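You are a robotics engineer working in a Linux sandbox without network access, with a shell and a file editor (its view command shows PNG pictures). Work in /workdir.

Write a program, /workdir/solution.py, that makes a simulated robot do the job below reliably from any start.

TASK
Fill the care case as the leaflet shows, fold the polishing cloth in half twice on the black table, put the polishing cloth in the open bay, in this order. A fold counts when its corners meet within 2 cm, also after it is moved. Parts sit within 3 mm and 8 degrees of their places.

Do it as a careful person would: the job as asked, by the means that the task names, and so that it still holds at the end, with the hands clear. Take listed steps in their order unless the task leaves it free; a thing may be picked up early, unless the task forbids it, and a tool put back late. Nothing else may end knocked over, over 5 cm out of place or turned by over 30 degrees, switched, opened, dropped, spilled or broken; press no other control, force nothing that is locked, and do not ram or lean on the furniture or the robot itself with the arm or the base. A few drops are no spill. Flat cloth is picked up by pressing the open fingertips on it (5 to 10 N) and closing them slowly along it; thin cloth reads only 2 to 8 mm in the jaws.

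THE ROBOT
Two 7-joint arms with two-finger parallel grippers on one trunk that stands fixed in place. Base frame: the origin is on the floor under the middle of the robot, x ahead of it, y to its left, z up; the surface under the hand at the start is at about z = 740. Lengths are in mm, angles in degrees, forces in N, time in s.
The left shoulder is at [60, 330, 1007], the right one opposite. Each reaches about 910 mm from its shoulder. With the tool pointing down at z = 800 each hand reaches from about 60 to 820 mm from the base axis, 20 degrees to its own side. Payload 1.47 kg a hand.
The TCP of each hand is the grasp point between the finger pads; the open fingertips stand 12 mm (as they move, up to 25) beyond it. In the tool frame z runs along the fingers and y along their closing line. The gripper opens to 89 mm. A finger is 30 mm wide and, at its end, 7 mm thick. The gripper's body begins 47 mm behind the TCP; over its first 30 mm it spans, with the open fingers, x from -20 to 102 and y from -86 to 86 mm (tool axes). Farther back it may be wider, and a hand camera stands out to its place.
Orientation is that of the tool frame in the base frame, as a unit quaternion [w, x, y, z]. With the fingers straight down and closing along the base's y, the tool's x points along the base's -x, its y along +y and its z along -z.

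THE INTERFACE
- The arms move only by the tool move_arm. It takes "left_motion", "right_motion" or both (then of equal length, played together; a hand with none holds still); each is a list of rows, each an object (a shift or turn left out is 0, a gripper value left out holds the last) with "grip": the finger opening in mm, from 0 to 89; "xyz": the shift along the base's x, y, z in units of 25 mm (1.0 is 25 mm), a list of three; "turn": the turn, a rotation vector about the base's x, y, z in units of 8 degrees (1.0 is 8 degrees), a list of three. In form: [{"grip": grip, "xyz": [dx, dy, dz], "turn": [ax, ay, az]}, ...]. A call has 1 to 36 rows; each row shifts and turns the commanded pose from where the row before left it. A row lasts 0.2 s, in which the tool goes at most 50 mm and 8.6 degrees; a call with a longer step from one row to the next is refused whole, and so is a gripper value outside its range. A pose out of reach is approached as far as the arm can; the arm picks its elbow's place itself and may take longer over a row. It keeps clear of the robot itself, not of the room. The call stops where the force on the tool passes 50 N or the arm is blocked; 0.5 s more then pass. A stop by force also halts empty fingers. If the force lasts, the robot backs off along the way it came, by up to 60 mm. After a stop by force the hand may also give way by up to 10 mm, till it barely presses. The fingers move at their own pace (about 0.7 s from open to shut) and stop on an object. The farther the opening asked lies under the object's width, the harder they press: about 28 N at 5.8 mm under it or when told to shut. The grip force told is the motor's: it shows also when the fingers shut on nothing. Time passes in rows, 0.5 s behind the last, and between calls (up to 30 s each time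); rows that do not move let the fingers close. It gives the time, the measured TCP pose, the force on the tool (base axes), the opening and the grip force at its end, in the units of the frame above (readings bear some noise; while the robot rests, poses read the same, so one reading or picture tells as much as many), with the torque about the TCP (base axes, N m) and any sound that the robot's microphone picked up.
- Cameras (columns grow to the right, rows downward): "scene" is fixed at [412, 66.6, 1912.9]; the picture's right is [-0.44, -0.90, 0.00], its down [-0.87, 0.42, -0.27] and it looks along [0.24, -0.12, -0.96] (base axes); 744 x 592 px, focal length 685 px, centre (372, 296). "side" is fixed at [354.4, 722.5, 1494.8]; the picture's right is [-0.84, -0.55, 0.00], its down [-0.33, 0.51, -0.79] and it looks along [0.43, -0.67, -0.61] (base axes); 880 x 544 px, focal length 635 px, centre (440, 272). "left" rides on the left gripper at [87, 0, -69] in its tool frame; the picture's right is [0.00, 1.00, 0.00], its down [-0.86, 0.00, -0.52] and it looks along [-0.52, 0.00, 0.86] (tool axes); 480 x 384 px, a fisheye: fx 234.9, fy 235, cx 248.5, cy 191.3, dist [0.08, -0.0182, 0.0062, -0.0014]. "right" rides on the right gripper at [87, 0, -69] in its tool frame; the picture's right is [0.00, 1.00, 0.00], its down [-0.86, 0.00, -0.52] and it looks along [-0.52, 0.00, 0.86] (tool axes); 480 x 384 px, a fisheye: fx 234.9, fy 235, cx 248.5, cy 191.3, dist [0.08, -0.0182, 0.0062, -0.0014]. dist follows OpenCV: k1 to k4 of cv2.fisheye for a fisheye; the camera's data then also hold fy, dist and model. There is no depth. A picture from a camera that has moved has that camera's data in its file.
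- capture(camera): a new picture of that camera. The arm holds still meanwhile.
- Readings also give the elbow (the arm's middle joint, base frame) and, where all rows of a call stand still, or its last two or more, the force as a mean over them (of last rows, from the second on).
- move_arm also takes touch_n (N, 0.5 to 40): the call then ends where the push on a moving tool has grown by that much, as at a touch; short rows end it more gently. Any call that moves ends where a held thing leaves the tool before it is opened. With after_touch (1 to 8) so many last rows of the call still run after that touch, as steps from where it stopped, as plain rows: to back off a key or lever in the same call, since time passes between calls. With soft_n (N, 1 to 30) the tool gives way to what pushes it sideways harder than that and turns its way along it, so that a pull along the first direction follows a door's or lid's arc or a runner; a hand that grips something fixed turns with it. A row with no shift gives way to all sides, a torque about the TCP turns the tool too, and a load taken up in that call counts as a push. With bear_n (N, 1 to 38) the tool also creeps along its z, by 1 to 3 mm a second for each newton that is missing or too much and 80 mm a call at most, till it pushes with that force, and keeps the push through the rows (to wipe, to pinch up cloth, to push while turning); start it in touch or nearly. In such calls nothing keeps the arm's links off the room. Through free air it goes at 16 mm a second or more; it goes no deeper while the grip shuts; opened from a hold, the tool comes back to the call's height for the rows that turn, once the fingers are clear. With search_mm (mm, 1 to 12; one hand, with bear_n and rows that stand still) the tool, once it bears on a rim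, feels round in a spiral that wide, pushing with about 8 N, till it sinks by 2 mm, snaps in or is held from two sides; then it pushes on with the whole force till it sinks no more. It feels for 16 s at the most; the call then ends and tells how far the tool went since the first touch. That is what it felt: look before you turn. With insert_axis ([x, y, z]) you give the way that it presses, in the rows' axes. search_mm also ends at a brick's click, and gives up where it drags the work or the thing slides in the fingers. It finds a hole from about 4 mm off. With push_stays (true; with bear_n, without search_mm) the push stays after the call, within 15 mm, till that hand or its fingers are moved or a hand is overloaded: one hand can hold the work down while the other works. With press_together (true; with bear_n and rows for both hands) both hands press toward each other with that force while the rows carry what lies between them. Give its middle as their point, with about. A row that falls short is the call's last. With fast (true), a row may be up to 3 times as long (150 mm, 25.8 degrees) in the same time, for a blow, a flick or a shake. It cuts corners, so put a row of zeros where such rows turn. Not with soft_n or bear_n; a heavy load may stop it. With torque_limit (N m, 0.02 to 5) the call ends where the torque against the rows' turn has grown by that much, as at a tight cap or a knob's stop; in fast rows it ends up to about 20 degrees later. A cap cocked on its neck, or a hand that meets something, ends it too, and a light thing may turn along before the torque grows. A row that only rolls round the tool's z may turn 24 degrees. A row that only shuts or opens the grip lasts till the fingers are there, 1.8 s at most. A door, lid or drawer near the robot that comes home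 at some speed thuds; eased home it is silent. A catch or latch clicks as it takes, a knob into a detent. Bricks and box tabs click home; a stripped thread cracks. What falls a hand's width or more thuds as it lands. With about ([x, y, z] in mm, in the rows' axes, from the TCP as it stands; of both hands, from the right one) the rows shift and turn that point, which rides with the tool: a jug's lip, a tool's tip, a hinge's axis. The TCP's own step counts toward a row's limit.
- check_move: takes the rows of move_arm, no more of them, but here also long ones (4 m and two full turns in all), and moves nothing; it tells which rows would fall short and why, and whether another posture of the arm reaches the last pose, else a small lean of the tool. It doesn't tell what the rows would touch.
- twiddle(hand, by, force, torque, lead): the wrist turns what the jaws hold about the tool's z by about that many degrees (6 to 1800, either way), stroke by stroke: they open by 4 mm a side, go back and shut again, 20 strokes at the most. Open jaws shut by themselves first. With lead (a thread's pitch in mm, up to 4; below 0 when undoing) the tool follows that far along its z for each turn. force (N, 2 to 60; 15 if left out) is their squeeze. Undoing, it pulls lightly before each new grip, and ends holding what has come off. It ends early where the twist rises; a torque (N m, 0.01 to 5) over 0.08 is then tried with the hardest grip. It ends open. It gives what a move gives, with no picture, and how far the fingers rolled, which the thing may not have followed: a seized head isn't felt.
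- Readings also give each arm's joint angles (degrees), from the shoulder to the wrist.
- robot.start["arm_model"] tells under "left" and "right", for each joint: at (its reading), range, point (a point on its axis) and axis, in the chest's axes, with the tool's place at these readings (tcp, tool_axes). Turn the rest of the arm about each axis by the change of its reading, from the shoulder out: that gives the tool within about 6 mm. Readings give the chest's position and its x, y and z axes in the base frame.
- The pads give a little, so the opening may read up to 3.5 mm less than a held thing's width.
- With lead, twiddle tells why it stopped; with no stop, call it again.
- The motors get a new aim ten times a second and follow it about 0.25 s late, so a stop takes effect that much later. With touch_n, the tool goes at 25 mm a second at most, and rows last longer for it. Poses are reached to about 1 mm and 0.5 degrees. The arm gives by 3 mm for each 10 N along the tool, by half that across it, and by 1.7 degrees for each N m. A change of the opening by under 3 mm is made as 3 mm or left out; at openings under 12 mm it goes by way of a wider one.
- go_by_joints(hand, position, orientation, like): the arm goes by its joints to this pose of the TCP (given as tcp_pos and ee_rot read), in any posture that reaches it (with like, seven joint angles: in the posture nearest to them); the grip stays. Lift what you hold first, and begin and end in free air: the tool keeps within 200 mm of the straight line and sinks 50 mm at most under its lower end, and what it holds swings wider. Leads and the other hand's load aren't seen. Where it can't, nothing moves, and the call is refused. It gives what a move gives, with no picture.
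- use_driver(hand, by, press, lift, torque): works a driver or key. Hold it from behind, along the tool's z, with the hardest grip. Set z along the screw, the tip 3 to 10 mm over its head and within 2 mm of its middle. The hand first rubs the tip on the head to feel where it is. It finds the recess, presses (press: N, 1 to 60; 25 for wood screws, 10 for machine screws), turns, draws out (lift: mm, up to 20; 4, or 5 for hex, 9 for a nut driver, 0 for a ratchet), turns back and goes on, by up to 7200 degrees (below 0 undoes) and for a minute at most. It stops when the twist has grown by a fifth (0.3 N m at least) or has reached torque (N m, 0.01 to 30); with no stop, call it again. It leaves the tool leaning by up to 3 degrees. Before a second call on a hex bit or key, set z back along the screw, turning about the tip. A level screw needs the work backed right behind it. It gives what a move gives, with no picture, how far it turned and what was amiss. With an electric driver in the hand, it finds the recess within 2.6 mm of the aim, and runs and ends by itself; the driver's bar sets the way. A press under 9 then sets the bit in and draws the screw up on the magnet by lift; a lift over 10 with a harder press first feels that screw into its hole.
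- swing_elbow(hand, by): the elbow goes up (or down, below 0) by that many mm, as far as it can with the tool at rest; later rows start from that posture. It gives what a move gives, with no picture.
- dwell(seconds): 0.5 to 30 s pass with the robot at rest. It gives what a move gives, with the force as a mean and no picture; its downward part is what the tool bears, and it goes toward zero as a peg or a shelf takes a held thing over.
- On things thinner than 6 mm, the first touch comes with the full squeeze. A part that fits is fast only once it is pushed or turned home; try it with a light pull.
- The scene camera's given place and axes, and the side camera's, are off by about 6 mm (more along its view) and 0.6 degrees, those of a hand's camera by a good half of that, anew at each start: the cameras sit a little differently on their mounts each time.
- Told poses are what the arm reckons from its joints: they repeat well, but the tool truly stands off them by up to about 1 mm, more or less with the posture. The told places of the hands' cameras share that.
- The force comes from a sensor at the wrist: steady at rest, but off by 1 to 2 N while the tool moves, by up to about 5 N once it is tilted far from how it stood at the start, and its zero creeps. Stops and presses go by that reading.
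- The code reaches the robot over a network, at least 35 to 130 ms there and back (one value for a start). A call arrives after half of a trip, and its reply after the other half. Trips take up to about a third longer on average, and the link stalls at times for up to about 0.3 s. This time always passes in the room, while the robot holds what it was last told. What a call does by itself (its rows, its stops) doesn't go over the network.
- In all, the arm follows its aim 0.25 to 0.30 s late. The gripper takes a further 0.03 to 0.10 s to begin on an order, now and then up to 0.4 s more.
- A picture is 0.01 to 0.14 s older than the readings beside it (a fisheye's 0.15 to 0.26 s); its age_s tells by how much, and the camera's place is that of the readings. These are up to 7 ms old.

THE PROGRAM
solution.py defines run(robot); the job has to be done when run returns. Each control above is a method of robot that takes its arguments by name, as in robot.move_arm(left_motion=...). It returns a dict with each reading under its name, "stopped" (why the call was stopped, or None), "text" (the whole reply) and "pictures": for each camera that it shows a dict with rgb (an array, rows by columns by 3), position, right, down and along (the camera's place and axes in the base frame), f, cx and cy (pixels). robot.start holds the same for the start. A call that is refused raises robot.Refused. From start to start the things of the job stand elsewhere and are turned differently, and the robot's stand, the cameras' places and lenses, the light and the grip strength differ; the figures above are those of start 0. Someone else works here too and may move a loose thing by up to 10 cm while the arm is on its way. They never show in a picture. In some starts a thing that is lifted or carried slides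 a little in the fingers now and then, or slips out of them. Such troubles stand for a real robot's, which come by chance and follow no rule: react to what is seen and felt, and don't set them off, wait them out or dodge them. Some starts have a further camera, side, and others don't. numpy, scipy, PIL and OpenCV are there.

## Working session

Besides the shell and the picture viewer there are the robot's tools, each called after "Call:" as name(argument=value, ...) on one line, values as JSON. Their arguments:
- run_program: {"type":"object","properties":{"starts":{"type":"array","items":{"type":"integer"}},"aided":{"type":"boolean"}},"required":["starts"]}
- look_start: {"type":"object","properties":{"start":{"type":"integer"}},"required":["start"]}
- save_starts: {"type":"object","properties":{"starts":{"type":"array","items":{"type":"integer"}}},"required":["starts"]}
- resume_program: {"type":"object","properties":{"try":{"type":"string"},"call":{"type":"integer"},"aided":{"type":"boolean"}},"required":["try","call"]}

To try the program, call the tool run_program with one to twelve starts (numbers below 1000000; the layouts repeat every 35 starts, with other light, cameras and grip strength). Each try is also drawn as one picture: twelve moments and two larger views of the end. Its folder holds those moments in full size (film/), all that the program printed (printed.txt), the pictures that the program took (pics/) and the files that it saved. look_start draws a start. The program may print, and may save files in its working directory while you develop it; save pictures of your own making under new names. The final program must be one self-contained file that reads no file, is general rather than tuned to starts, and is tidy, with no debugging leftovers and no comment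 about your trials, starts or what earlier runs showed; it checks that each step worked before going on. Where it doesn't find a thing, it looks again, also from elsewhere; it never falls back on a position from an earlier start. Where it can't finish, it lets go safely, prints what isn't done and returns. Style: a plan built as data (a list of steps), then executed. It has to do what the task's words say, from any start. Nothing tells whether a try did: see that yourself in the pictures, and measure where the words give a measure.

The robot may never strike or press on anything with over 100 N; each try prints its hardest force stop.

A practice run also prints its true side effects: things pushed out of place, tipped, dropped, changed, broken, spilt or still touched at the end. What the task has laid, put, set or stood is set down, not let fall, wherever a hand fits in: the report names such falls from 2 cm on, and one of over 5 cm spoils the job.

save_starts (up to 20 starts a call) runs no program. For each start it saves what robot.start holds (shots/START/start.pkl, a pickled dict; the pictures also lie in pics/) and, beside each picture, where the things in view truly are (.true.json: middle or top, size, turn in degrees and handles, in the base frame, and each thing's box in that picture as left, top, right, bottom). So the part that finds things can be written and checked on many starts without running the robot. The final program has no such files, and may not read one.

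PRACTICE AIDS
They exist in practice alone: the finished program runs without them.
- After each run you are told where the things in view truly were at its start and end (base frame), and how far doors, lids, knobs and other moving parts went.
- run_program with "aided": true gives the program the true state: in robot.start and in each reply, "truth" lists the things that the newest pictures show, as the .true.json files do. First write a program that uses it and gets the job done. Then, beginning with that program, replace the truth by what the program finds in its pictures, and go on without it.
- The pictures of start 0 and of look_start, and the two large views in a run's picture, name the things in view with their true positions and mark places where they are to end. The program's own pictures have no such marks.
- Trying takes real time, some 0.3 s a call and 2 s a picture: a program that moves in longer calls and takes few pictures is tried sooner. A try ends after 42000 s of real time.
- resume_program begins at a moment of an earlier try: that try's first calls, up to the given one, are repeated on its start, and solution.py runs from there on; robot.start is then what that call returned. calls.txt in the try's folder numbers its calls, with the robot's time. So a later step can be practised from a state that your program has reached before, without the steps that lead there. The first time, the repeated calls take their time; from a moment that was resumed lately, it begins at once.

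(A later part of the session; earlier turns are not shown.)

Call:
run_program(starts=[3,4,20,6,13,14,12,8,26,17,9,0], aided=true)

```text
start 3: the program ran to its end; ended at 547 s after 265 calls; force stops 0; side effects: none; picture: runs/022_start3/film.png
truly, at the start (base frame, mm): care case middle [523.0, -184.0, 760.0], turned -2.0 degrees; groove wash bottle middle [438.0, 592.0, 789.0], turned -61.0 degrees; stylus drops vial middle [383.0, 299.0, 770.0], turned -146.0 degrees; bubble level middle [541.0, 310.0, 756.0], turned -108.0 degrees; singles adapter middle [752.0, 386.0, 759.0], turned 17.0 degrees; tip putty pot middle [669.0, 584.0, 760.0], turned -111.0 degrees; groove brush middle [492.0, 412.0, 759.0], turned 31.0 degrees; polishing cloth middle [500.0, 155.0, 756.0], its own corners [[479.0, 266.0, 741.0], [499.0, 169.0, 741.0], [604.0, 48.0, 741.0], [392.0, 105.0, 741.0]], 30% lying open; black table top [650.0, 80.0, 740.0], turned -90.0 degrees; open bay top [521.0, -244.0, 748.0], turned -2.0 degrees; care kit leaflet middle [801.0, 107.0, 873.0], turned -101.0 degrees
truly, at the end (base frame, mm): care case middle [523.0, -184.0, 760.0], turned -2.0 degrees; groove wash bottle middle [438.0, 592.0, 789.0], turned -61.0 degrees; stylus drops vial middle [396.0, 679.0, 751.0], turned -85.0 degrees; bubble level middle [466.0, 682.0, 756.0], turned -104.0 degrees; singles adapter middle [324.0, 680.0, 759.0], turned 16.0 degrees; tip putty pot middle [669.0, 584.0, 760.0], turned -111.0 degrees; groove brush middle [577.0, 533.0, 753.0], turned -19.0 degrees; polishing cloth middle [471.0, 216.0, 743.0], its own corners [[622.0, 366.0, 741.0], [625.0, 73.0, 741.0], [319.0, 67.0, 741.0], [372.0, 350.0, 741.0]], 91%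 lying open; black table top [650.0, 80.0, 740.0], turned -90.0 degrees; open bay top [521.0, -244.0, 748.0], turned -2.0 degrees

start 4: the program ran to its end; ended at 510 s after 226 calls; force stops 0; side effects: none; picture: runs/022_start4/film.png
truly, at the start (base frame, mm): care case middle [553.0, -411.0, 760.0], turned 54.0 degrees; groove wash bottle middle [396.0, 152.0, 789.0], turned 54.0 degrees; stylus drops vial middle [419.0, 318.0, 770.0], turned -127.0 degrees; bubble level middle [356.0, -14.0, 756.0], turned 114.0 degrees; singles adapter middle [640.0, 108.0, 759.0], turned -142.0 degrees; tip putty pot middle [377.0, 381.0, 760.0], turned 174.0 degrees; groove brush middle [574.0, 203.0, 759.0], turned -36.0 degrees; polishing cloth middle [500.0, 5.0, 756.0], its own corners [[479.0, 116.0, 741.0], [499.0, 19.0, 741.0], [604.0, -102.0, 741.0], [392.0, -45.0, 741.0]], 30% lying open; black table top [650.0, -70.0, 740.0], turned -90.0 degrees; open bay top [603.0, -447.0, 748.0], turned 54.0 degrees
truly, at the end (base frame, mm): care case middle [553.0, -411.0, 760.0], turned 54.0 degrees; groove wash bottle middle [326.0, 530.0, 789.0], turned 52.0 degrees; stylus drops vial middle [395.0, 531.0, 770.0], turned -126.0 degrees; bubble level middle [465.0, 529.0, 756.0], turned 116.0 degrees; singles adapter middle [535.0, 531.0, 759.0], turned -144.0 degrees; tip putty pot middle [377.0, 381.0, 760.0], turned 174.0 degrees; groove brush middle [606.0, 531.0, 759.0], turned -36.0 degrees; polishing cloth middle [418.0, 21.0, 743.0], its own corners [[519.0, -118.0, 741.0], [482.0, 175.0, 741.0], [487.0, 158.0, 750.0], [457.0, -137.0, 742.0]], 51% lying open; black table top [650.0, -70.0, 740.0], turned -90.0 degrees;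 open bay top [603.0, -447.0, 748.0], turned 54.0 degrees

start 20: the program ran to its end; ended at 538 s after 263 calls; force stops 0; side effects: none; picture: runs/022_start20/film.png
truly, at the start (base frame, mm): care case middle [650.0, -338.0, 760.0], turned -173.0 degrees; groove wash bottle middle [592.0, -18.0, 789.0], turned 163.0 degrees; stylus drops vial middle [431.0, 368.0, 770.0], turned -36.0 degrees; bubble level middle [527.0, 204.0, 756.0], turned 123.0 degrees; singles adapter middle [721.0, 350.0, 759.0], turned -40.0 degrees; tip putty pot middle [377.0, 149.0, 760.0], turned -67.0 degrees; groove brush middle [675.0, 214.0, 759.0], turned 168.0 degrees; polishing cloth middle [497.0, -10.0, 759.0], its own corners [[472.0, 114.0, 741.0], [488.0, 13.0, 741.0], [593.0, -124.0, 741.0], [415.0, -30.0, 741.0]], 26% lying open; black table top [650.0, -70.0, 740.0], turned -90.0 degrees; open bay top [643.0, -277.0, 748.0], turned -173.0 degrees
truly, at the end (base frame, mm): care case middle [650.0, -338.0, 760.0], turned -173.0 degrees; groove wash bottle middle [325.0, 531.0, 789.0], turned 161.0 degrees; stylus drops vial middle [395.0, 530.0, 770.0], turned -35.0 degrees; bubble level middle [465.0, 530.0, 756.0], turned 124.0 degrees; singles adapter middle [535.0, 529.0, 759.0], turned -39.0 degrees; tip putty pot middle [605.0, 531.0, 760.0], turned -65.0 degrees; groove brush middle [675.0, 531.0, 759.0], turned 168.0 degrees; polishing cloth middle [434.0, 88.0, 746.0], its own corners [[344.0, 187.0, 742.0], [441.0, 90.0, 741.0], [337.0, -49.0, 741.0], [343.0, 179.0, 741.0]], 39% lying open; black table top [650.0, -70.0, 740.0], turned -90.0 degrees; open bay top [643.0, -277.0, 748.0], turned -173.0 degrees

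start 6: the program ran to its end; ended at 553 s after 260 calls; force stops 0; side effects: none; picture: runs/022_start6/film.png
truly, at the start (base frame, mm): care case middle [561.0, -441.0, 760.0], turned -163.0 degrees; groove wash bottle middle [439.0, 283.0, 789.0], turned -110.0 degrees; stylus drops vial middle [728.0, 19.0, 770.0], turned 132.0 degrees; bubble level middle [391.0, 193.0, 756.0], turned 0.0 degrees; singles adapter middle [631.0, 353.0, 759.0], turned -158.0 degrees; tip putty pot middle [408.0, 89.0, 760.0], turned -75.0 degrees; groove brush middle [641.0, 201.0, 759.0], turned -72.0 degrees; polishing cloth middle [547.0, -52.0, 757.0], its own corners [[515.0, 60.0, 741.0], [537.0, -28.0, 741.0], [657.0, -147.0, 741.0], [467.0, -79.0, 741.0]], 26% lying open; black table top [700.0, -70.0, 740.0], turned -90.0 degrees; open bay top [543.0, -383.0, 748.0], turned -163.0 degrees
truly, at the end (base frame, mm): care case middle [561.0, -441.0, 760.0], turned -163.0 degrees; groove wash bottle middle [375.0, 530.0, 789.0], turned -109.0 degrees; stylus drops vial middle [448.0, 530.0, 770.0], turned 133.0 degrees; bubble level middle [516.0, 531.0, 756.0], turned 1.0 degrees; singles adapter middle [631.0, 353.0, 759.0], turned -158.0 degrees; tip putty pot middle [585.0, 531.0, 760.0], turned -74.0 degrees; groove brush middle [657.0, 531.0, 759.0], turned -73.0 degrees; polishing cloth middle [528.0, 56.0, 744.0], its own corners [[664.0, 44.0, 741.0], [390.0, 79.0, 743.0], [370.0, -49.0, 741.0], [658.0, -83.0, 741.0]], 64% lying open; black table top [700.0, -70.0, 740.0], turned -90.0 degrees; open bay top [543.0, -383.0, 748.0], turned -163.0 degrees

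start 13: the program ran to its end; ended at 490 s after 204 calls; force stops 0; side effects: none; picture: runs/022_start13/film.png
truly, at the start (base frame, mm): care case middle [631.0, -365.0, 760.0], turned -139.0 degrees; groove wash bottle middle [671.0, 424.0, 789.0], turned 23.0 degrees; stylus drops vial middle [658.0, 188.0, 770.0], turned -42.0 degrees; bubble level middle [502.0, 407.0, 756.0], turned -62.0 degrees; singles adapter middle [397.0, 112.0, 759.0], turned -97.0 degrees; tip putty pot middle [599.0, 399.0, 760.0], turned 77.0 degrees; groove brush middle [428.0, 499.0, 759.0], turned -85.0 degrees; polishing cloth middle [602.0, 91.0, 757.0], its own corners [[580.0, 206.0, 741.0], [590.0, 96.0, 741.0], [710.0, 2.0, 741.0], [507.0, 62.0, 741.0]], 28% lying open; black table top [700.0, 30.0, 740.0], turned -90.0 degrees; open bay top [591.0, -318.0, 748.0], turned -139.0 degrees
truly, at the end (base frame, mm): care case middle [631.0, -365.0, 760.0], turned -139.0 degrees; groove wash bottle middle [671.0, 424.0, 789.0], turned 23.0 degrees; stylus drops vial middle [375.0, 631.0, 770.0], turned -44.0 degrees; bubble level middle [502.0, 407.0, 756.0], turned -62.0 degrees; singles adapter middle [445.0, 632.0, 759.0], turned -95.0 degrees; tip putty pot middle [599.0, 399.0, 760.0], turned 77.0 degrees; groove brush middle [428.0, 499.0, 759.0], turned -85.0 degrees; polishing cloth middle [525.0, 67.0, 742.0], its own corners [[384.0, 224.0, 741.0], [646.0, 221.0, 741.0], [667.0, -89.0, 741.0], [375.0, -86.0, 750.0]], 96% lying open; black table top [700.0, 30.0, 740.0], turned -90.0 degrees; open bay top [591.0, -318.0, 748.0], turned -139.0 degrees; care kit leaflet middle [885.0, 145.0, 873.0], turned -97.0 degrees

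start 14: the program ran to its end; ended at 561 s after 256 calls; force stops 0; side effects: none; picture: runs/022_start14/film.png
truly, at the start (base frame, mm): care case middle [563.0, -368.0, 760.0], turned -73.0 degrees; groove wash bottle middle [671.0, 210.0, 789.0], turned -76.0 degrees; stylus drops vial middle [515.0, 306.0, 770.0], turned 35.0 degrees; bubble level middle [682.0, 89.0, 756.0], turned -119.0 degrees; singles adapter middle [492.0, 33.0, 759.0], turned 92.0 degrees; tip putty pot middle [684.0, 273.0, 760.0], turned 158.0 degrees; groove brush middle [494.0, 202.0, 759.0], turned -130.0 degrees; polishing cloth middle [550.0, -45.0, 756.0], its own corners [[529.0, 66.0, 741.0], [548.0, -31.0, 741.0], [654.0, -152.0, 741.0], [442.0, -95.0, 741.0]], 30% lying open; black table top [700.0, -120.0, 740.0], turned -90.0 degrees; open bay top [505.0, -385.0, 748.0], turned -73.0 degrees
truly, at the end (base frame, mm): care case middle [563.0, -368.0, 760.0], turned -73.0 degrees; groove wash bottle middle [655.0, 479.0, 789.0], turned -65.0 degrees; stylus drops vial middle [423.0, 379.0, 751.0], turned 65.0 degrees; bubble level middle [375.0, 480.0, 756.0], turned -122.0 degrees; singles adapter middle [445.0, 480.0, 759.0], turned 90.0 degrees; tip putty pot middle [513.0, 481.0, 760.0], turned 159.0 degrees; groove brush middle [585.0, 480.0, 759.0], turned -130.0 degrees; polishing cloth middle [500.0, -14.0, 748.0], its own corners [[371.0, 101.0, 742.0], [655.0, 104.0, 742.0], [533.0, 20.0, 741.0], [393.0, -92.0, 741.0]], 60% lying open; black table top [700.0, -120.0, 740.0], turned -90.0 degrees; open bay top [505.0, -385.0, 748.0], turned -73.0 degrees

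start 12: the program ran to its end; ended at 507 s after 230 calls; force stops 0; side effects: none; picture: runs/022_start12/film.png
truly, at the start (base frame, mm): care case middle [628.0, -441.0, 760.0], turned 173.0 degrees; groove wash bottle middle [704.0, 136.0, 789.0], turned 90.0 degrees; stylus drops vial middle [565.0, 202.0, 770.0], turned 65.0 degrees; bubble level middle [726.0, 457.0, 756.0], turned 146.0 degrees; singles adapter middle [480.0, 273.0, 759.0], turned 66.0 degrees; tip putty pot middle [397.0, 137.0, 760.0], turned 139.0 degrees; groove brush middle [573.0, 363.0, 759.0], turned 10.0 degrees; polishing cloth middle [557.0, -46.0, 763.0], its own corners [[556.0, 94.0, 747.0], [566.0, -40.0, 741.0], [619.0, -78.0, 745.0], [497.0, -26.0, 742.0]], 22% lying open; black table top [700.0, -70.0, 740.0], turned -90.0 degrees; open bay top [635.0, -380.0, 748.0], turned 173.0 degrees
truly, at the end (base frame, mm): care case middle [628.0, -441.0, 760.0], turned 173.0 degrees; groove wash bottle middle [375.0, 530.0, 789.0], turned 90.0 degrees; stylus drops vial middle [445.0, 530.0, 770.0], turned 65.0 degrees; bubble level middle [726.0, 457.0, 756.0], turned 146.0 degrees; singles adapter middle [515.0, 530.0, 759.0], turned 68.0 degrees; tip putty pot middle [584.0, 530.0, 760.0], turned 139.0 degrees; groove brush middle [573.0, 363.0, 759.0], turned 10.0 degrees; polishing cloth middle [470.0, 3.0, 742.0], its own corners [[639.0, 38.0, 746.0], [634.0, 36.0, 752.0], [327.0, 102.0, 741.0], [333.0, 101.0, 740.0]], 50% lying open; black table top [700.0, -70.0, 740.0], turned -90.0 degrees; open bay top [635.0, -380.0, 748.0], turned 173.0 degrees

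start 8: the program ran to its end; ended at 625 s after 289 calls; force stops 0; side effects: none; picture: runs/022_start8/film.png
truly, at the start (base frame, mm): care case middle [673.0, -273.0, 760.0], turned 19.0 degrees; groove wash bottle middle [614.0, 468.0, 789.0], turned -74.0 degrees; stylus drops vial middle [480.0, 73.0, 770.0], turned -110.0 degrees; bubble level middle [759.0, 297.0, 756.0], turned 19.0 degrees; singles adapter middle [530.0, 228.0, 759.0], turned 104.0 degrees; tip putty pot middle [607.0, 357.0, 760.0], turned 91.0 degrees; groove brush middle [472.0, 507.0, 759.0], turned 51.0 degrees; polishing cloth middle [617.0, 133.0, 759.0], its own corners [[592.0, 246.0, 741.0], [604.0, 152.0, 741.0], [721.0, 57.0, 741.0], [527.0, 112.0, 741.0]], 26% lying open; black table top [750.0, 80.0, 740.0], turned -90.0 degrees; open bay top [693.0, -331.0, 748.0], turned 19.0 degrees
truly, at the end (base frame, mm): care case middle [673.0, -273.0, 760.0], turned 19.0 degrees; groove wash bottle middle [614.0, 468.0, 789.0], turned -74.0 degrees; stylus drops vial middle [425.0, 680.0, 770.0], turned -110.0 degrees; bubble level middle [496.0, 680.0, 756.0], turned 19.0 degrees; singles adapter middle [564.0, 680.0, 759.0], turned 104.0 degrees; tip putty pot middle [637.0, 681.0, 760.0], turned 91.0 degrees; groove brush middle [472.0, 507.0, 759.0], turned 51.0 degrees; polishing cloth middle [504.0, 37.0, 744.0], its own corners [[434.0, -36.0, 746.0], [428.0, -34.0, 745.0], [433.0, -35.0, 743.0], [433.0, -37.0, 741.0]], 27% lying open; black table top [750.0, 80.0, 740.0], turned -90.0 degrees; open bay top [693.0, -331.0, 748.0], turned 19.0 degrees

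start 26: the program ran to its end; ended at 529 s after 260 calls; force stops 0; side effects: none; picture: runs/022_start26/film.png
truly, at the start (base frame, mm): care case middle [670.0, -384.0, 760.0], turned -116.0 degrees; groove wash bottle middle [718.0, 148.0, 789.0], turned 94.0 degrees; stylus drops vial middle [777.0, 255.0, 770.0], turned 115.0 degrees; bubble level middle [545.0, 139.0, 756.0], turned -108.0 degrees; singles adapter middle [701.0, 254.0, 759.0], turned -4.0 degrees; tip putty pot middle [564.0, 263.0, 760.0], turned -17.0 degrees; groove brush middle [469.0, 27.0, 759.0], turned -136.0 degrees; polishing cloth middle [600.0, 5.0, 756.0], its own corners [[579.0, 116.0, 741.0], [599.0, 19.0, 741.0], [704.0, -102.0, 741.0], [492.0, -45.0, 741.0]], 30% lying open; black table top [750.0, -70.0, 740.0], turned -90.0 degrees; open bay top [615.0, -357.0, 748.0], turned -116.0 degrees
truly, at the end (base frame, mm): care case middle [670.0, -384.0, 760.0], turned -116.0 degrees; groove wash bottle middle [425.0, 529.0, 789.0], turned 87.0 degrees; stylus drops vial middle [498.0, 530.0, 770.0], turned 117.0 degrees; bubble level middle [566.0, 531.0, 756.0], turned -107.0 degrees; singles adapter middle [635.0, 530.0, 759.0], turned -3.0 degrees; tip putty pot middle [709.0, 530.0, 760.0], turned -19.0 degrees; groove brush middle [426.0, 460.0, 759.0], turned -136.0 degrees; polishing cloth middle [622.0, 3.0, 745.0], its own corners [[467.0, 91.0, 741.0], [611.0, -95.0, 741.0], [578.0, -105.0, 743.0], [619.0, 174.0, 741.0]], 58% lying open; black table top [750.0, -70.0, 740.0], turned -90.0 degrees; open bay top [615.0, -357.0, 748.0], turned -116.0 degrees

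start 17: the program ran to its end; ended at 433 s after 174 calls; force stops 0; side effects: none; picture: runs/022_start17/film.png
truly, at the start (base frame, mm): care case middle [609.0, -255.0, 760.0], turned -159.0 degrees; groove wash bottle middle [514.0, 216.0, 789.0], turned -42.0 degrees; stylus drops vial middle [452.0, 485.0, 770.0], turned -79.0 degrees; bubble level middle [828.0, 479.0, 756.0], turned -54.0 degrees; singles adapter middle [711.0, 575.0, 759.0], turned -159.0 degrees; tip putty pot middle [712.0, 376.0, 760.0], turned -46.0 degrees; groove brush middle [517.0, 434.0, 759.0], turned -180.0 degrees; polishing cloth middle [560.0, 131.0, 761.0], its own corners [[516.0, 269.0, 743.0], [556.0, 142.0, 741.0], [657.0, 45.0, 741.0], [505.0, 138.0, 761.0]], 28% lying open; black table top [750.0, 80.0, 740.0], turned -90.0 degrees; open bay top [587.0, -198.0, 748.0], turned -159.0 degrees
truly, at the end (base frame, mm): care case middle [609.0, -255.0, 760.0], turned -159.0 degrees; groove wash bottle middle [425.0, 680.0, 789.0], turned -43.0 degrees; stylus drops vial middle [452.0, 485.0, 770.0], turned -79.0 degrees; bubble level middle [828.0, 479.0, 756.0], turned -54.0 degrees; singles adapter middle [711.0, 575.0, 759.0], turned -159.0 degrees; tip putty pot middle [494.0, 682.0, 760.0], turned -50.0 degrees; groove brush middle [565.0, 681.0, 759.0], turned 180.0 degrees; polishing cloth middle [566.0, 189.0, 742.0], its own corners [[427.0, 41.0, 745.0], [704.0, 41.0, 750.0], [712.0, 258.0, 744.0], [431.0, 261.0, 745.0]], 83% lying open; black table top [750.0, 80.0, 740.0], turned -90.0 degrees; open bay top [587.0, -198.0, 748.0], turned -159.0 degrees

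start 9: the program ran to its end; ended at 526 s after 245 calls; force stops 0; side effects: none; picture: runs/022_start9/film.png
truly, at the start (base frame, mm): care case middle [677.0, -228.0, 760.0], turned 2.0 degrees; groove wash bottle middle [582.0, 236.0, 789.0], turned 120.0 degrees; stylus drops vial middle [494.0, 360.0, 770.0], turned -30.0 degrees; bubble level middle [604.0, 407.0, 756.0], turned 157.0 degrees; singles adapter middle [782.0, 80.0, 759.0], turned -25.0 degrees; tip putty pot middle [759.0, 208.0, 760.0], turned -59.0 degrees; groove brush middle [763.0, 363.0, 759.0], turned 42.0 degrees; polishing cloth middle [614.0, 101.0, 764.0], its own corners [[581.0, 209.0, 742.0], [616.0, 95.0, 741.0], [710.0, 60.0, 750.0], [556.0, 139.0, 770.0]], 19% lying open; black table top [800.0, 30.0, 740.0], turned -90.0 degrees; open bay top [679.0, -289.0, 748.0], turned 2.0 degrees
truly, at the end (base frame, mm): care case middle [677.0, -228.0, 760.0], turned 2.0 degrees; groove wash bottle middle [475.0, 630.0, 789.0], turned 120.0 degrees; stylus drops vial middle [546.0, 630.0, 770.0], turned -30.0 degrees; bubble level middle [544.0, 560.0, 756.0], turned 157.0 degrees; singles adapter middle [619.0, 630.0, 759.0], turned -27.0 degrees; tip putty pot middle [686.0, 630.0, 760.0], turned -65.0 degrees; groove brush middle [475.0, 561.0, 759.0], turned 42.0 degrees; polishing cloth middle [632.0, 176.0, 746.0], its own corners [[671.0, 250.0, 747.0], [632.0, 244.0, 741.0], [649.0, 238.0, 741.0], [688.0, 250.0, 751.0]], 29% lying open; black table top [800.0, 30.0, 740.0], turned -90.0 degrees; open bay top [679.0, -289.0, 748.0], turned 2.0 degrees

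start 0: the program ran to its end; ended at 583 s after 288 calls; force stops 1, the hardest at 58 N; side effects: none; picture: runs/022_start0/film.png
truly, at the start (base frame, mm): care case middle [758.0, -396.0, 760.0], turned 158.0 degrees; groove wash bottle middle [469.0, 211.0, 789.0], turned 116.0 degrees; stylus drops vial middle [594.0, 289.0, 770.0], turned -48.0 degrees; bubble level middle [817.0, 415.0, 756.0], turned 175.0 degrees; singles adapter middle [726.0, 257.0, 759.0], turned -72.0 degrees; tip putty pot middle [594.0, 40.0, 760.0], turned -169.0 degrees; groove brush middle [570.0, 207.0, 759.0], turned 5.0 degrees; polishing cloth middle [684.0, 67.0, 761.0], its own corners [[615.0, 151.0, 741.0], [677.0, 60.0, 741.0], [824.0, 16.0, 746.0], [610.0, 63.0, 743.0]], 24% lying open; black table top [800.0, -70.0, 740.0], turned -90.0 degrees; open bay top [781.0, -339.0, 748.0], turned 158.0 degrees
truly, at the end (base frame, mm): care case middle [758.0, -396.0, 760.0], turned 158.0 degrees; groove wash bottle middle [475.0, 528.0, 789.0], turned 116.0 degrees; stylus drops vial middle [544.0, 529.0, 770.0], turned -47.0 degrees; bubble level middle [817.0, 415.0, 756.0], turned 175.0 degrees; singles adapter middle [616.0, 529.0, 759.0], turned -72.0 degrees; tip putty pot middle [684.0, 528.0, 760.0], turned -171.0 degrees; groove brush middle [477.0, 461.0, 759.0], turned 9.0 degrees; polishing cloth middle [783.0, -344.0, 752.0], its own corners [[688.0, -377.0, 757.0], [685.0, -378.0, 754.0], [689.0, -380.0, 753.0], [687.0, -379.0, 749.0]], 26% lying open; black table top [800.0, -70.0, 740.0], turned -90.0 degrees; open bay top [781.0, -339.0, 748.0], turned 158.0 degrees
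```

```bash
cd /workdir && for s in 3 4 20 6 13 14; do echo "== $s"; grep -v '^  ' runs/022_start$s/log.txt | cut -c1-230; done
```

```text
== 3
clear stylus drops vial stopped in row 7 (left hand): the held thing left the tool; the commanded pose is now the measured one
clear bubble level stopped in row 4 (left hand): the held thing left the tool; the commanded pose is now the measured one
clear groove brush stopped in row 8 (left hand): the held thing left the tool; the commanded pose is now the measured one
VAR [22.0, 1.35, 90.0, 45.0, 0.0]
SEEN [17, 263, 128, 271] 0.3 true [99, 160, 220, 183, 251, 125] open 0.3 top 792.0 t101 r260
CHOSE ['l:c3/41 c0.0- l0', 'r:c2/43 c0.0- l0', 'left']
HANG 277 [2.4, 2.4]
SEEN [301, 289, 303, 287] 0.95 true [293, 304, 288, 286, 429, 399] open 0.94 top 758.0 t163 r718
SMOOTH -1
SEEN [302, 285, 309, 292] 0.96 true [290, 312, 294, 286, 436, 399] open 0.95 top 756.0 t183 r790
SMOOTH 1
SEEN [305, 295, 310, 291] 1.0 true [297, 312, 292, 310, 436, 420] open 1.0 top 751.0 t202 r857
SMOOTH -1
SEEN [310, 292, 313, 296] 1.0 true [293, 313, 295, 314, 437, 422] open 1.0 top 746.0 t220 r952
FLAT after 4 true [293, 313, 295, 314, 437, 422] open 1.0 top 746.0 t220 r952
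SEEN [157, 301, 153, 295] 0.51 true [297, 8, 295, 10, 304, 288] open 0.52 top 753.0 t249 r1230
HALVED True true [297, 8, 295, 10, 304, 288] open 0.52 top 753.0 t249 r1230
PAIRS top-bottom [(76, [2, 7, 2]), (373, [2, 9, 3])]
SEEN [159, 304, 151, 294] 0.51 true [297, 8, 295, 10, 304, 288] open 0.52 top 753.0 t251 r1235
OVER False near 291.0 [[96, 184], [255, 192], [254, -114], [96, -110]] [[252, 190], [253, -107], [251, -114], [250, 181]]
SEEN [302, 152, 292, 154] 0.51 true [294, 8, 294, 9, 302, 286] open 0.52 top 746.0 t266 r1314
OVER False near 291.1 [[19, 75], [323, 86], [324, -71], [31, -84]] [[21, 72], [315, 85], [323, 83], [29, 70]]
SEEN [299, 151, 293, 155] 0.51 true [293, 9, 292, 10, 301, 284] open 0.52 top 746.0 t279 r1370
OVER False near 291.2 [[-18, 84], [282, 77], [276, -80], [-17, -76]] [[-18, 81], [275, 76], [283, 73], [-9, 79]]
SEEN [297, 152, 293, 153] 0.5 true [293, 8, 291, 9, 300, 284] open 0.51 top 745.0 t291 r1424
OVER False near 291.1 [[-18, 84], [279, 75], [274, -82], [-17, -76]] [[-20, 81], [273, 75], [280, 72], [-11, 79]]
SEEN [297, 151, 293, 146] 0.5 true [294, 8, 291, 10, 301, 284] open 0.51 top 745.0 t302 r1472
OVER False near 291.3 [[-21, 84], [278, 74], [272, -83], [-10, -77]] [[-23, 81], [271, 74], [278, 72], [-13, 79]]
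SEEN [296, 153, 265, 154] 0.48 true [295, 8, 293, 10, 302, 285] open 0.52 top 746.0 t314 r1521
OVER False near 290.9 [[-26, 90], [277, 68], [265, -88], [5, -72]] [[-24, 86], [270, 69], [277, 66], [-15, 83]]
VAR [26.0, 1.35, 180.0, 35.0, 1.0]
SEEN [299, 153, 245, 159] 0.46 true [296, 7, 293, 10, 303, 286] open 0.5 top 748.0 t326 r1570
CHOSE ['l:c3/36 c0.0+ l12', 'r:c1/41 c0.0+ l3']
HANG 259 [4.8, 4.8]
SEEN [145, 293, 146, 296] 0.48 true [294, 20, 292, 20, 300, 288] open 0.49 top 756.0 t370 r2005
CHOSE ['l:c3/91 c0.0- l0', 'r:c2/94 c0.0- l0']
HANG 265 [3.6, 3.3]
SEEN [127, 313, 102, 302] 0.45 true [295, 30, 297, 31, 317, 273] open 0.47 top 767.0 t411 r2357
CHOSE ['l:c0/32 c0.0+ l0', 'r:c2/35 c0.0+ l0']
HANG 261 [2.4, 3.9]
SEEN [199, 310, 95, 235] 0.52 true [290, 40, 198, 222, 309, 201] open 0.52 top 779.0 t448 r2622
CHOSE ['l:c0/41 c0.0+ l0', 'r:c1/85 c0.0+ l0']
HANG 198 [2.1, 2.7]
SEEN [297, 287, 290, 294] 0.97 true [290, 291, 294, 302, 416, 416] open 0.96 top 758.0 t487 r2891
SMOOTH 1
SEEN [300, 287, 291, 292] 0.97 true [290, 291, 294, 302, 416, 416] open 0.96 top 758.0 t488 r2896
SMOOTH -1
SEEN [307, 289, 300, 296] 0.99 true [291, 301, 296, 311, 426, 422] open 0.99 top 750.0 t508 r2968
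SMOOTH 1
SEEN [309, 289, 300, 296] 0.99 true [291, 301, 296, 311, 426, 422] open 0.99 top 750.0 t509 r2972
CHOSE ['l:c3/41 c0.0- l15', 'r:c2/40 c0.0- l0']
HANG 262 [2.4, 2.7]
SEEN [258, 291, 301, 297] 0.91 true [293, 306, 288, 251, 426, 375] open 0.91 top 766.0 t547 r3229
TIME
== 4
VAR [22.0, 1.35, 180.0, 45.0, 0.0]
SEEN [16, 265, 123, 270] 0.29 true [99, 160, 220, 183, 251, 125] open 0.3 top 792.0 t92 r235
CHOSE ['l:c2/44 c0.0+ l0', 'r:c3/45 c0.6+ l0', 'left']
HANG 221 [2.4, 2.4]
SEEN [308, 284, 311, 288] 0.97 true [293, 308, 285, 315, 435, 415] open 0.98 top 753.0 t147 r669
SMOOTH 1
SEEN [310, 292, 312, 288] 0.99 true [293, 312, 294, 316, 436, 424] open 0.99 top 746.0 t167 r738
SMOOTH -1
SEEN [311, 287, 312, 295] 0.99 true [298, 313, 290, 317, 436, 426] open 1.0 top 746.0 t187 r809
SMOOTH 1
SEEN [311, 293, 312, 291] 1.0 true [295, 314, 298, 316, 438, 427] open 1.0 top 746.0 t208 r893
FLAT after 4 true [295, 314, 298, 316, 438, 427] open 1.0 top 746.0 t208 r893
SEEN [154, 299, 155, 294] 0.5 true [297, 8, 296, 8, 304, 289] open 0.53 top 750.0 t244 r1204
HALVED True true [297, 8, 296, 8, 304, 289] open 0.53 top 750.0 t244 r1204
PAIRS top-bottom [(-125, [1, 8, 2]), (171, [2, 7, 2])]
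SEEN [155, 301, 154, 294] 0.51 true [297, 8, 296, 8, 304, 289] open 0.53 top 750.0 t245 r1209
OVER False near 290.7 [[97, 166], [255, 172], [255, -132], [99, -128]] [[254, -133], [252, 164], [254, 171], [255, -125]]
SEEN [300, 153, 295, 153] 0.5 true [295, 7, 294, 8, 302, 287] open 0.52 top 749.0 t261 r1301
OVER False near 290.0 [[23, 76], [325, 85], [326, -71], [30, -81]] [[326, 83], [31, 73], [24, 74], [318, 84]]
SEEN [296, 153, 289, 150] 0.5 true [294, 7, 293, 8, 301, 286] open 0.51 top 748.0 t275 r1363
OVER False near 290.0 [[-18, 80], [280, 79], [278, -78], [-16, -78]] [[283, 77], [-11, 77], [-18, 78], [275, 78]]
SEEN [293, 152, 291, 151] 0.5 true [294, 7, 293, 8, 301, 286] open 0.51 top 748.0 t288 r1415
OVER False near 290.3 [[-18, 82], [278, 77], [275, -80], [-17, -77]] [[280, 75], [-14, 78], [-21, 79], [272, 76]]
SEEN [292, 154, 282, 147] 0.49 true [293, 7, 292, 8, 300, 285] open 0.52 top 748.0 t301 r1471
OVER False near 290.2 [[-19, 82], [276, 76], [272, -80], [-10, -76]] [[278, 74], [-15, 79], [-22, 80], [270, 75]]
SEEN [291, 152, 266, 151] 0.47 true [292, 7, 293, 8, 300, 285] open 0.51 top 748.0 t314 r1520
OVER False near 290.1 [[-15, 88], [274, 70], [263, -86], [0, -71]] [[275, 68], [-17, 84], [-24, 86], [268, 70]]
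VAR [22.0, 1.15, 90.0, 75.0, 0.0]
SEEN [274, 153, 247, 153] 0.44 true [289, 7, 288, 8, 296, 282] open 0.49 top 748.0 t326 r1574
CHOSE ['l:c1/48 c0.0+ l0', 'r:c3/40 c0.0+ l0', 'right']
HANG 245 [6.0, 4.3]
SEEN [153, 292, 138, 295] 0.48 true [295, 7, 293, 12, 301, 287] open 0.49 top 759.0 t386 r2162
CHOSE ['l:c1/118 c0.0- l0', 'r:c0/96 c0.0- l0']
HANG 268 [7.1, 2.4]
SEEN [148, 297, 117, 294] 0.44 true [297, 5, 296, 4, 300, 293] open 0.46 top 768.0 t427 r2503
CHOSE ['l:c1/42 c0.0+ l0', 'r:c3/42 c0.0+ l0']
HANG 265 [2.8, 7.6]
SEEN [139, 295, 151, 295] 0.49 true [269, 45, 297, 4, 300, 266] open 0.5 top 756.0 t469 r2854
CHOSE ['l:c1/76 c0.0- l0', 'r:c3/118 c0.0- l0']
HANG 267 [6.9, 2.4]
SEEN [142, 291, 153, 294] 0.49 true [295, 20, 297, 65, 278, 313] open 0.51 top 767.0 t510 r3196
TIME
== 20
VAR [18.0, 1.15, 90.0, 75.0, 1.0]
SEEN [10, 269, 104, 271] 0.25 true [102, 173, 201, 155, 267, 85] open 0.26 top 796.0 t102 r261
CHOSE ['l:c3/42 c0.5- l0', 'r:c2/42 c0.0- l0', 'left']
HANG 223 [2.4, 2.4]
SEEN [260, 290, 307, 291] 0.93 true [286, 311, 292, 250, 409, 395] open 0.92 top 760.0 t168 r790
SMOOTH -1
SEEN [292, 286, 310, 292] 0.96 true [288, 311, 295, 293, 435, 404] open 0.96 top 756.0 t188 r857
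SMOOTH 1
SEEN [313, 291, 311, 286] 0.99 true [296, 312, 289, 315, 435, 422] open 0.99 top 747.0 t209 r963
SMOOTH -1
SEEN [313, 287, 313, 293] 1.0 true [291, 314, 295, 316, 437, 423] open 1.0 top 745.0 t230 r1076
FLAT after 4 true [291, 314, 295, 316, 437, 423] open 1.0 top 745.0 t230 r1076
SEEN [157, 298, 154, 293] 0.51 true [295, 9, 297, 7, 304, 288] open 0.52 top 748.0 t263 r1317
HALVED True true [295, 9, 297, 7, 304, 288] open 0.52 top 748.0 t263 r1317
PAIRS top-bottom [(-71, [1, 9, 2]), (224, [1, 7, 2])]
SEEN [155, 301, 154, 293] 0.51 true [295, 9, 297, 7, 304, 288] open 0.52 top 748.0 t265 r1323
OVER False near 291.4 [[97, 219], [257, 225], [254, -79], [97, -74]] [[254, 224], [253, -71], [252, -80], [253, 217]]
SEEN [299, 153, 291, 155] 0.5 true [291, 9, 294, 6, 300, 285] open 0.52 top 748.0 t281 r1425
OVER False near 291.5 [[21, 92], [322, 100], [322, -56], [29, -67]] [[21, 89], [312, 98], [321, 98], [27, 88]]
SEEN [292, 152, 289, 152] 0.5 true [289, 8, 291, 6, 297, 283] open 0.54 top 748.0 t296 r1487
OVER False near 291.7 [[-13, 82], [283, 80], [282, -76], [-16, -77]] [[-15, 80], [274, 78], [282, 78], [-9, 79]]
SEEN [292, 152, 291, 150] 0.5 true [290, 8, 291, 7, 298, 283] open 0.52 top 747.0 t309 r1537
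OVER True near 291.5 [[-16, 80], [282, 80], [281, -76], [-16, -79]] [[-16, 79], [274, 78], [282, 78], [-9, 77]]
PAIRS top-bottom [(77, [7, -2, 0]), (78, [-8, 0, 2])]
CLAMP lean 32.0 [3.1, 2.8] [90, -90] [[-14, 77, 26], [269, 75, 3], [277, 75, 1], [-10, 77, 16]]
FAR [[562.1, 76.1], [556.6, -81.7]] [[410.0, 77.0, 899.0], [553.0, 74.0, 743.0], [561.0, 74.0, 741.0], [409.0, 76.0, 889.0]] [410, 63, 879]
SEEN [148, 155, 140, 158] 0.25 true [13, 8, 14, 17, 6, 7] open 0.26 top 764.0 t346 r1822
QUARTERED True true [13, 8, 14, 17, 6, 7] open 0.26 top 764.0 t346 r1822
Q rel [[8, -1, 0], [-4, 0, -2], [4, 0, -4], [-8, 0, 4]] max 17
SEEN [149, 154, 141, 159] 0.25 true [13, 8, 14, 17, 6, 7] open 0.26 top 764.0 t358 r1853
OVER False near 292.0 [[123, 80], [273, 73], [262, -82], [119, -78]] [[274, 73], [261, 74], [269, 74], [258, 74]]
SEEN [154, 143, 157, 148] 0.25 true [13, 8, 14, 17, 6, 7] open 0.26 top 763.0 t374 r1980
OVER False near 291.6 [[35, 71], [189, 77], [201, -66], [45, -79]] [[34, 72], [34, 59], [34, 67], [35, 55]]
SEEN [153, 140, 158, 148] 0.25 true [13, 8, 13, 17, 6, 7] open 0.26 top 763.0 t387 r2052
OVER False near 291.4 [[-12, 78], [140, 72], [143, -71], [-15, -72]] [[-13, 78], [-14, 65], [-14, 73], [-14, 62]]
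SEEN [153, 141, 158, 147] 0.25 true [13, 9, 16, 16, 9, 8] open 0.26 top 763.0 t400 r2118
OVER True near 291.5 [[-16, 75], [136, 72], [142, -72], [-16, -75]] [[-17, 75], [-17, 62], [-16, 70], [-17, 59]]
SLID rel [[0, 8, 2], [0, -4, -2], [1, 4, -6], [0, -8, 6]] max 16
TROUBLE stow an arm fell short of its aim
SEEN [148, 136, 154, 144] 0.23 true [13, 9, 16, 16, 9, 8] open 0.26 top 763.0 t427 r2186
INBAY False true [13, 9, 16, 16, 9, 8] open 0.26 top 763.0 t427 r2186
B rel [[0, 8, 2], [0, -4, -2], [1, 4, -6], [0, -8, 6]] max 16
VAR [18.0, 1.6, 180.0, 75.0, 0.0]
SEEN [153, 142, 160, 149] 0.25 true [13, 9, 16, 16, 9, 8] open 0.26 top 763.0 t430 r2192
CHOSE ['l:c2/118 c0.0+ l0', 'r:c3/168 c0.0+ l0', 'left']
HANG 130 [4.5, 2.8]
SEEN [148, 187, 145, 214] 0.34 true [153, 60, 200, 13, 213, 140] open 0.34 top 777.0 t493 r2804
CHOSE ['l:c3/39 c0.0- l0', 'r:c2/41 c0.0- l0']
HANG 215 [6.6, 2.8]
SEEN [134, 209, 162, 237] 0.38 true [137, 174, 228, 8, 236, 132] open 0.39 top 768.0 t538 r3181
TIME
== 6
VAR [22.0, 1.6, 180.0, 75.0, 1.0]
SEEN [48, 230, 110, 268] 0.26 true [91, 169, 202, 147, 251, 87] open 0.26 top 794.0 t92 r227
CHOSE ['l:c3/41 c0.5- l0', 'r:c2/42 c0.0- l0', 'left']
HANG 224 [2.4, 2.4]
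SEEN [278, 287, 312, 288] 0.92 true [291, 312, 291, 277, 426, 401] open 0.92 top 766.0 t158 r722
SMOOTH -1
SEEN [306, 287, 310, 296] 0.99 true [289, 312, 297, 308, 436, 417] open 0.98 top 749.0 t178 r789
SMOOTH 1
SEEN [314, 292, 314, 290] 1.01 true [296, 314, 294, 314, 438, 424] open 1.0 top 746.0 t197 r870
SMOOTH -1
SEEN [312, 290, 314, 294] 1.01 true [292, 315, 297, 315, 436, 426] open 1.0 top 745.0 t217 r976
FLAT after 4 true [292, 315, 297, 315, 436, 426] open 1.0 top 745.0 t217 r976
SEEN [156, 299, 155, 292] 0.51 true [295, 8, 298, 5, 303, 290] open 0.52 top 749.0 t252 r1258
HALVED True true [295, 8, 298, 5, 303, 290] open 0.52 top 749.0 t252 r1258
PAIRS top-bottom [(-125, [-2, 8, 2]), (170, [1, 5, 2])]
SEEN [155, 300, 156, 291] 0.51 true [295, 8, 298, 5, 303, 290] open 0.52 top 749.0 t254 r1263
OVER False near 341.6 [[98, 164], [257, 172], [258, -132], [100, -129]] [[254, 170], [253, -125], [255, -133], [253, 165]]
SEEN [298, 154, 295, 153] 0.51 true [292, 8, 295, 5, 300, 287] open 0.52 top 748.0 t270 r1344
OVER False near 340.4 [[21, 74], [322, 86], [326, -71], [31, -85]] [[24, 73], [316, 82], [324, 84], [29, 72]]
SEEN [293, 155, 287, 157] 0.51 true [292, 8, 295, 6, 300, 287] open 0.51 top 746.0 t284 r1412
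OVER True near 340.6 [[-18, 81], [281, 77], [279, -79], [-19, -79]] [[-18, 79], [274, 75], [282, 76], [-13, 79]]
PAIRS top-bottom [(75, [-8, -1, 2]), (79, [-5, 0, 3])]
CLAMP lean 32.0 [3.2, 2.7] [90, -90] [[-12, 77, 26], [269, 71, 3], [277, 72, 1], [-10, 77, 19]]
FAR [[587.6, 73.3], [586.1, -84.4]] [[441.0, 77.0, 894.0], [586.0, 71.0, 743.0], [587.0, 74.0, 741.0], [441.0, 77.0, 888.0]] [441, 64, 875]
SEEN [143, 153, 145, 156] 0.25 true [3, 4, 10, 8, 6, 7] open 0.27 top 756.0 t322 r1696
QUARTERED True true [3, 4, 10, 8, 6, 7] open 0.27 top 756.0 t322 r1696
Q rel [[3, -2, 1], [1, 0, -1], [2, 3, -3], [-5, -2, 3]] max 10
SEEN [142, 154, 145, 157] 0.25 true [3, 4, 10, 8, 6, 7] open 0.27 top 756.0 t333 r1726
OVER False near 340.8 [[96, 76], [243, 72], [246, -85], [99, -83]] [[244, 70], [242, 72], [243, 75], [236, 70]]
SEEN [155, 145, 155, 143] 0.25 true [3, 4, 11, 9, 6, 9] open 0.27 top 756.0 t351 r1855
OVER False near 340.9 [[36, 68], [191, 80], [199, -67], [40, -78]] [[37, 70], [36, 68], [33, 69], [37, 61]]
SEEN [145, 157, 145, 152] 0.25 true [3, 4, 11, 9, 6, 8] open 0.27 top 756.0 t369 r1969
OVER False near 340.8 [[29, 73], [174, 86], [192, -73], [45, -82]] [[44, -81], [46, -82], [45, -85], [52, -81]]
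SEEN [138, 157, 147, 167] 0.25 true [5, 4, 13, 9, 7, 11] open 0.27 top 755.0 t381 r2031
OVER False near 340.1 [[-15, 82], [125, 79], [127, -79], [-22, -76]] [[-20, -73], [-17, -74], [-18, -77], [-13, -74]]
SEEN [136, 157, 165, 180] 0.25 true [5, 4, 13, 9, 8, 11] open 0.27 top 755.0 t394 r2091
OVER True near 340.2 [[-18, 79], [121, 81], [127, -68], [-22, -95]] [[-20, -75], [-17, -77], [-18, -80], [-13, -77]]
SLID rel [[-3, 2, 1], [0, 0, -3], [-1, -3, -5], [4, 0, 7]] max 13
TROUBLE stow an arm fell short of its aim
SEEN [134, 151, 148, 166] 0.23 true [5, 4, 13, 9, 8, 11] open 0.27 top 755.0 t419 r2154
INBAY False true [5, 4, 13, 9, 8, 11] open 0.27 top 755.0 t419 r2154
B rel [[-3, 2, 1], [0, 0, -3], [-1, -3, -5], [4, 0, 7]] max 13
VAR [22.0, 1.6, 90.0, 45.0, 1.0]
SEEN [139, 156, 169, 157] 0.26 true [5, 4, 13, 9, 8, 11] open 0.27 top 755.0 t422 r2161
CHOSE ['l:c3/172 c0.0+ l0', 'r:c3/105 c0.0+ l0']
HANG 126 [3.6, 2.4]
SEEN [173, 157, 164, 209] 0.37 true [85, 145, 82, 109, 80, 193] open 0.36 top 770.0 t466 r2544
CHOSE ['l:c1/90 c0.0- l0', 'r:c2/41 c0.0- l0']
HANG 198 [2.4, 2.4]
SEEN [253, 214, 279, 207] 0.63 true [254, 159, 281, 121, 304, 298] open 0.62 top 775.0 t510 r2886
CHOSE ['l:c0/88 c0.0+ l0', 'r:c3/42 c0.0+ l0']
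HANG 188 [3.6, 2.4]
SEEN [241, 217, 288, 212] 0.64 true [276, 130, 290, 127, 308, 313] open 0.64 top 767.0 t553 r3207
TIME
== 13
VAR [18.0, 1.35, 90.0, 35.0, 1.0]
SEEN [186, 247, 137, 130] 0.28 true [110, 152, 212, 161, 242, 90] open 0.28 top 794.0 t61 r160
CHOSE ['l:c3/42 c0.0- l0', 'r:c2/44 c0.0- l0', 'left']
HANG 256 [2.3, 2.3]
SEEN [305, 284, 294, 289] 0.94 true [289, 280, 284, 311, 414, 409] open 0.95 top 749.0 t133 r713
SMOOTH -1
SEEN [303, 286, 293, 287] 0.94 true [288, 281, 283, 311, 414, 409] open 0.96 top 748.0 t154 r787
SMOOTH 1
SEEN [314, 293, 295, 282] 0.96 true [296, 284, 287, 313, 414, 420] open 0.95 top 755.0 t174 r856
SMOOTH -1
SEEN [313, 289, 295, 291] 0.96 true [291, 284, 295, 314, 414, 423] open 0.96 top 755.0 t193 r955
CHOSE ['l:c0/42 c0.0+ l0', 'r:c1/44 c0.0+ l0']
HANG 262 [2.3, 2.3]
SEEN [279, 292, 295, 295] 0.92 true [293, 283, 296, 251, 390, 404] open 0.93 top 756.0 t242 r1393
SMOOTH 1
SEEN [280, 291, 294, 294] 0.91 true [296, 282, 295, 251, 390, 405] open 0.91 top 755.0 t262 r1485
SMOOTH -1
SEEN [285, 294, 296, 295] 0.93 true [293, 284, 297, 266, 400, 406] open 0.94 top 756.0 t282 r1564
SMOOTH 1
SEEN [284, 293, 295, 294] 0.93 true [296, 284, 296, 265, 399, 407] open 0.94 top 753.0 t302 r1651
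CHOSE ['l:c1/40 c0.0+ l6', 'r:c2/43 c0.0+ l0', 'left']
HANG 272 [2.0, 2.3]
SEEN [281, 283, 273, 287] 0.85 true [283, 285, 261, 275, 380, 401] open 0.85 top 762.0 t362 r2110
CHOSE ['l:c0/36 c0.0- l0', 'r:c3/39 c0.0- l0']
HANG 260 [2.3, 2.3]
SEEN [286, 301, 278, 275] 0.9 true [286, 307, 280, 259, 396, 404] open 0.91 top 770.0 t400 r2366
SMOOTH -1
SEEN [287, 304, 280, 279] 0.92 true [289, 307, 283, 263, 401, 406] open 0.92 top 763.0 t421 r2446
SMOOTH 1
SEEN [293, 314, 288, 283] 0.96 true [291, 317, 293, 272, 407, 420] open 0.97 top 762.0 t441 r2521
SMOOTH -1
SEEN [290, 312, 294, 298] 0.98 true [292, 315, 294, 284, 408, 429] open 0.99 top 755.0 t461 r2615
CHOSE ['l:c1/42 c0.0+ l0', 'r:c2/44 c0.0+ l0']
HANG 283 [2.3, 2.3]
NOT FLAT
== 14
clear groove wash bottle stopped in row 5 (left hand): the held thing left the tool; the commanded pose is now the measured one
clear stylus drops vial stopped in row 7 (left hand): the held thing left the tool; the commanded pose is now the measured one
VAR [26.0, 1.35, 180.0, 35.0, 1.0]
SEEN [16, 261, 125, 273] 0.29 true [99, 161, 220, 183, 251, 124] open 0.3 top 792.0 t107 r279
CHOSE ['l:c3/41 c0.5- l0', 'r:c2/42 c0.0- l0', 'left']
HANG 218 [2.3, 2.3]
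SEEN [298, 289, 294, 286] 0.93 true [291, 296, 290, 299, 428, 403] open 0.93 top 756.0 t176 r774
SMOOTH -1
SEEN [312, 284, 311, 291] 0.98 true [287, 313, 295, 314, 437, 418] open 0.98 top 746.0 t196 r851
SMOOTH 1
SEEN [312, 295, 312, 289] 0.99 true [298, 315, 290, 315, 437, 424] open 0.99 top 746.0 t216 r952
SMOOTH -1
SEEN [312, 290, 314, 293] 0.99 true [293, 315, 294, 314, 437, 423] open 1.0 top 745.0 t238 r1079
FLAT after 4 true [293, 315, 294, 314, 437, 423] open 1.0 top 745.0 t238 r1079
SEEN [157, 302, 152, 291] 0.51 true [297, 8, 297, 9, 305, 289] open 0.51 top 752.0 t274 r1336
HALVED True true [297, 8, 297, 9, 305, 289] open 0.51 top 752.0 t274 r1336
PAIRS top-bottom [(-126, [2, 8, 2]), (171, [1, 8, 3])]
SEEN [155, 303, 152, 293] 0.51 true [297, 8, 297, 9, 305, 289] open 0.51 top 752.0 t276 r1341
OVER False near 341.6 [[103, 165], [263, 172], [261, -133], [102, -127]] [[258, 171], [258, -126], [256, -134], [257, 163]]
SEEN [301, 153, 293, 155] 0.51 true [293, 8, 293, 9, 301, 285] open 0.52 top 751.0 t292 r1426
OVER False near 341.4 [[22, 74], [325, 83], [324, -74], [31, -84]] [[24, 72], [317, 82], [325, 81], [32, 71]]
SEEN [294, 152, 285, 159] 0.5 true [295, 8, 294, 10, 303, 286] open 0.51 top 751.0 t306 r1487
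OVER False near 341.8 [[-17, 82], [279, 78], [274, -79], [-18, -77]] [[-24, 79], [271, 77], [279, 75], [-15, 78]]
SEEN [288, 152, 272, 154] 0.47 true [292, 8, 290, 10, 300, 282] open 0.51 top 750.0 t319 r1536
OVER False near 341.9 [[-12, 81], [272, 77], [268, -80], [-3, -78]] [[-28, 78], [264, 76], [272, 74], [-18, 77]]
SEEN [258, 154, 246, 155] 0.43 true [281, 8, 281, 8, 289, 273] open 0.48 top 750.0 t331 r1583
OVER False near 341.9 [[-3, 86], [259, 70], [247, -87], [-1, -73]] [[-28, 85], [251, 69], [259, 67], [-21, 83]]
SEEN [240, 153, 226, 155] 0.4 true [259, 8, 255, 12, 266, 247] open 0.43 top 750.0 t344 r1655
OVER False near 341.7 [[-5, 87], [238, 69], [224, -87], [-1, -72]] [[-22, 88], [230, 68], [238, 66], [-11, 86]]
VAR [18.0, 1.35, 90.0, 35.0, 0.0]
SEEN [222, 153, 234, 182] 0.37 true [241, 8, 239, 11, 248, 231] open 0.4 top 750.0 t358 r1721
CHOSE ['l:c1/35 c0.0+ l0', 'r:c1/143 c0.0+ l0', 'left']
HANG 153 [2.3, 2.0]
SEEN [286, 169, 272, 245] 0.62 true [288, 240, 162, 207, 220, 380] open 0.63 top 765.0 t412 r2147
CHOSE ['l:c0/42 c0.0- l0', 'r:c3/88 c0.0- l0']
HANG 139 [2.3, 4.8]
SEEN [277, 168, 229, 222] 0.57 true [280, 158, 127, 224, 167, 270] open 0.57 top 774.0 t453 r2457
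CHOSE ['l:c1/41 c0.0+ l0', 'r:c2/97 c0.0+ l0', 'left']
HANG 141 [11.2, 3.2]
SEEN [263, 174, 240, 243] 0.57 true [266, 164, 193, 201, 171, 356] open 0.57 top 762.0 t514 r2927
CHOSE ['l:c0/43 c0.0- l0', 'r:c3/74 c0.0- l0']
HANG 146 [2.3, 4.8]
SEEN [279, 164, 265, 239] 0.6 true [284, 148, 179, 194, 181, 327] open 0.6 top 770.0 t561 r3301
TIME
```

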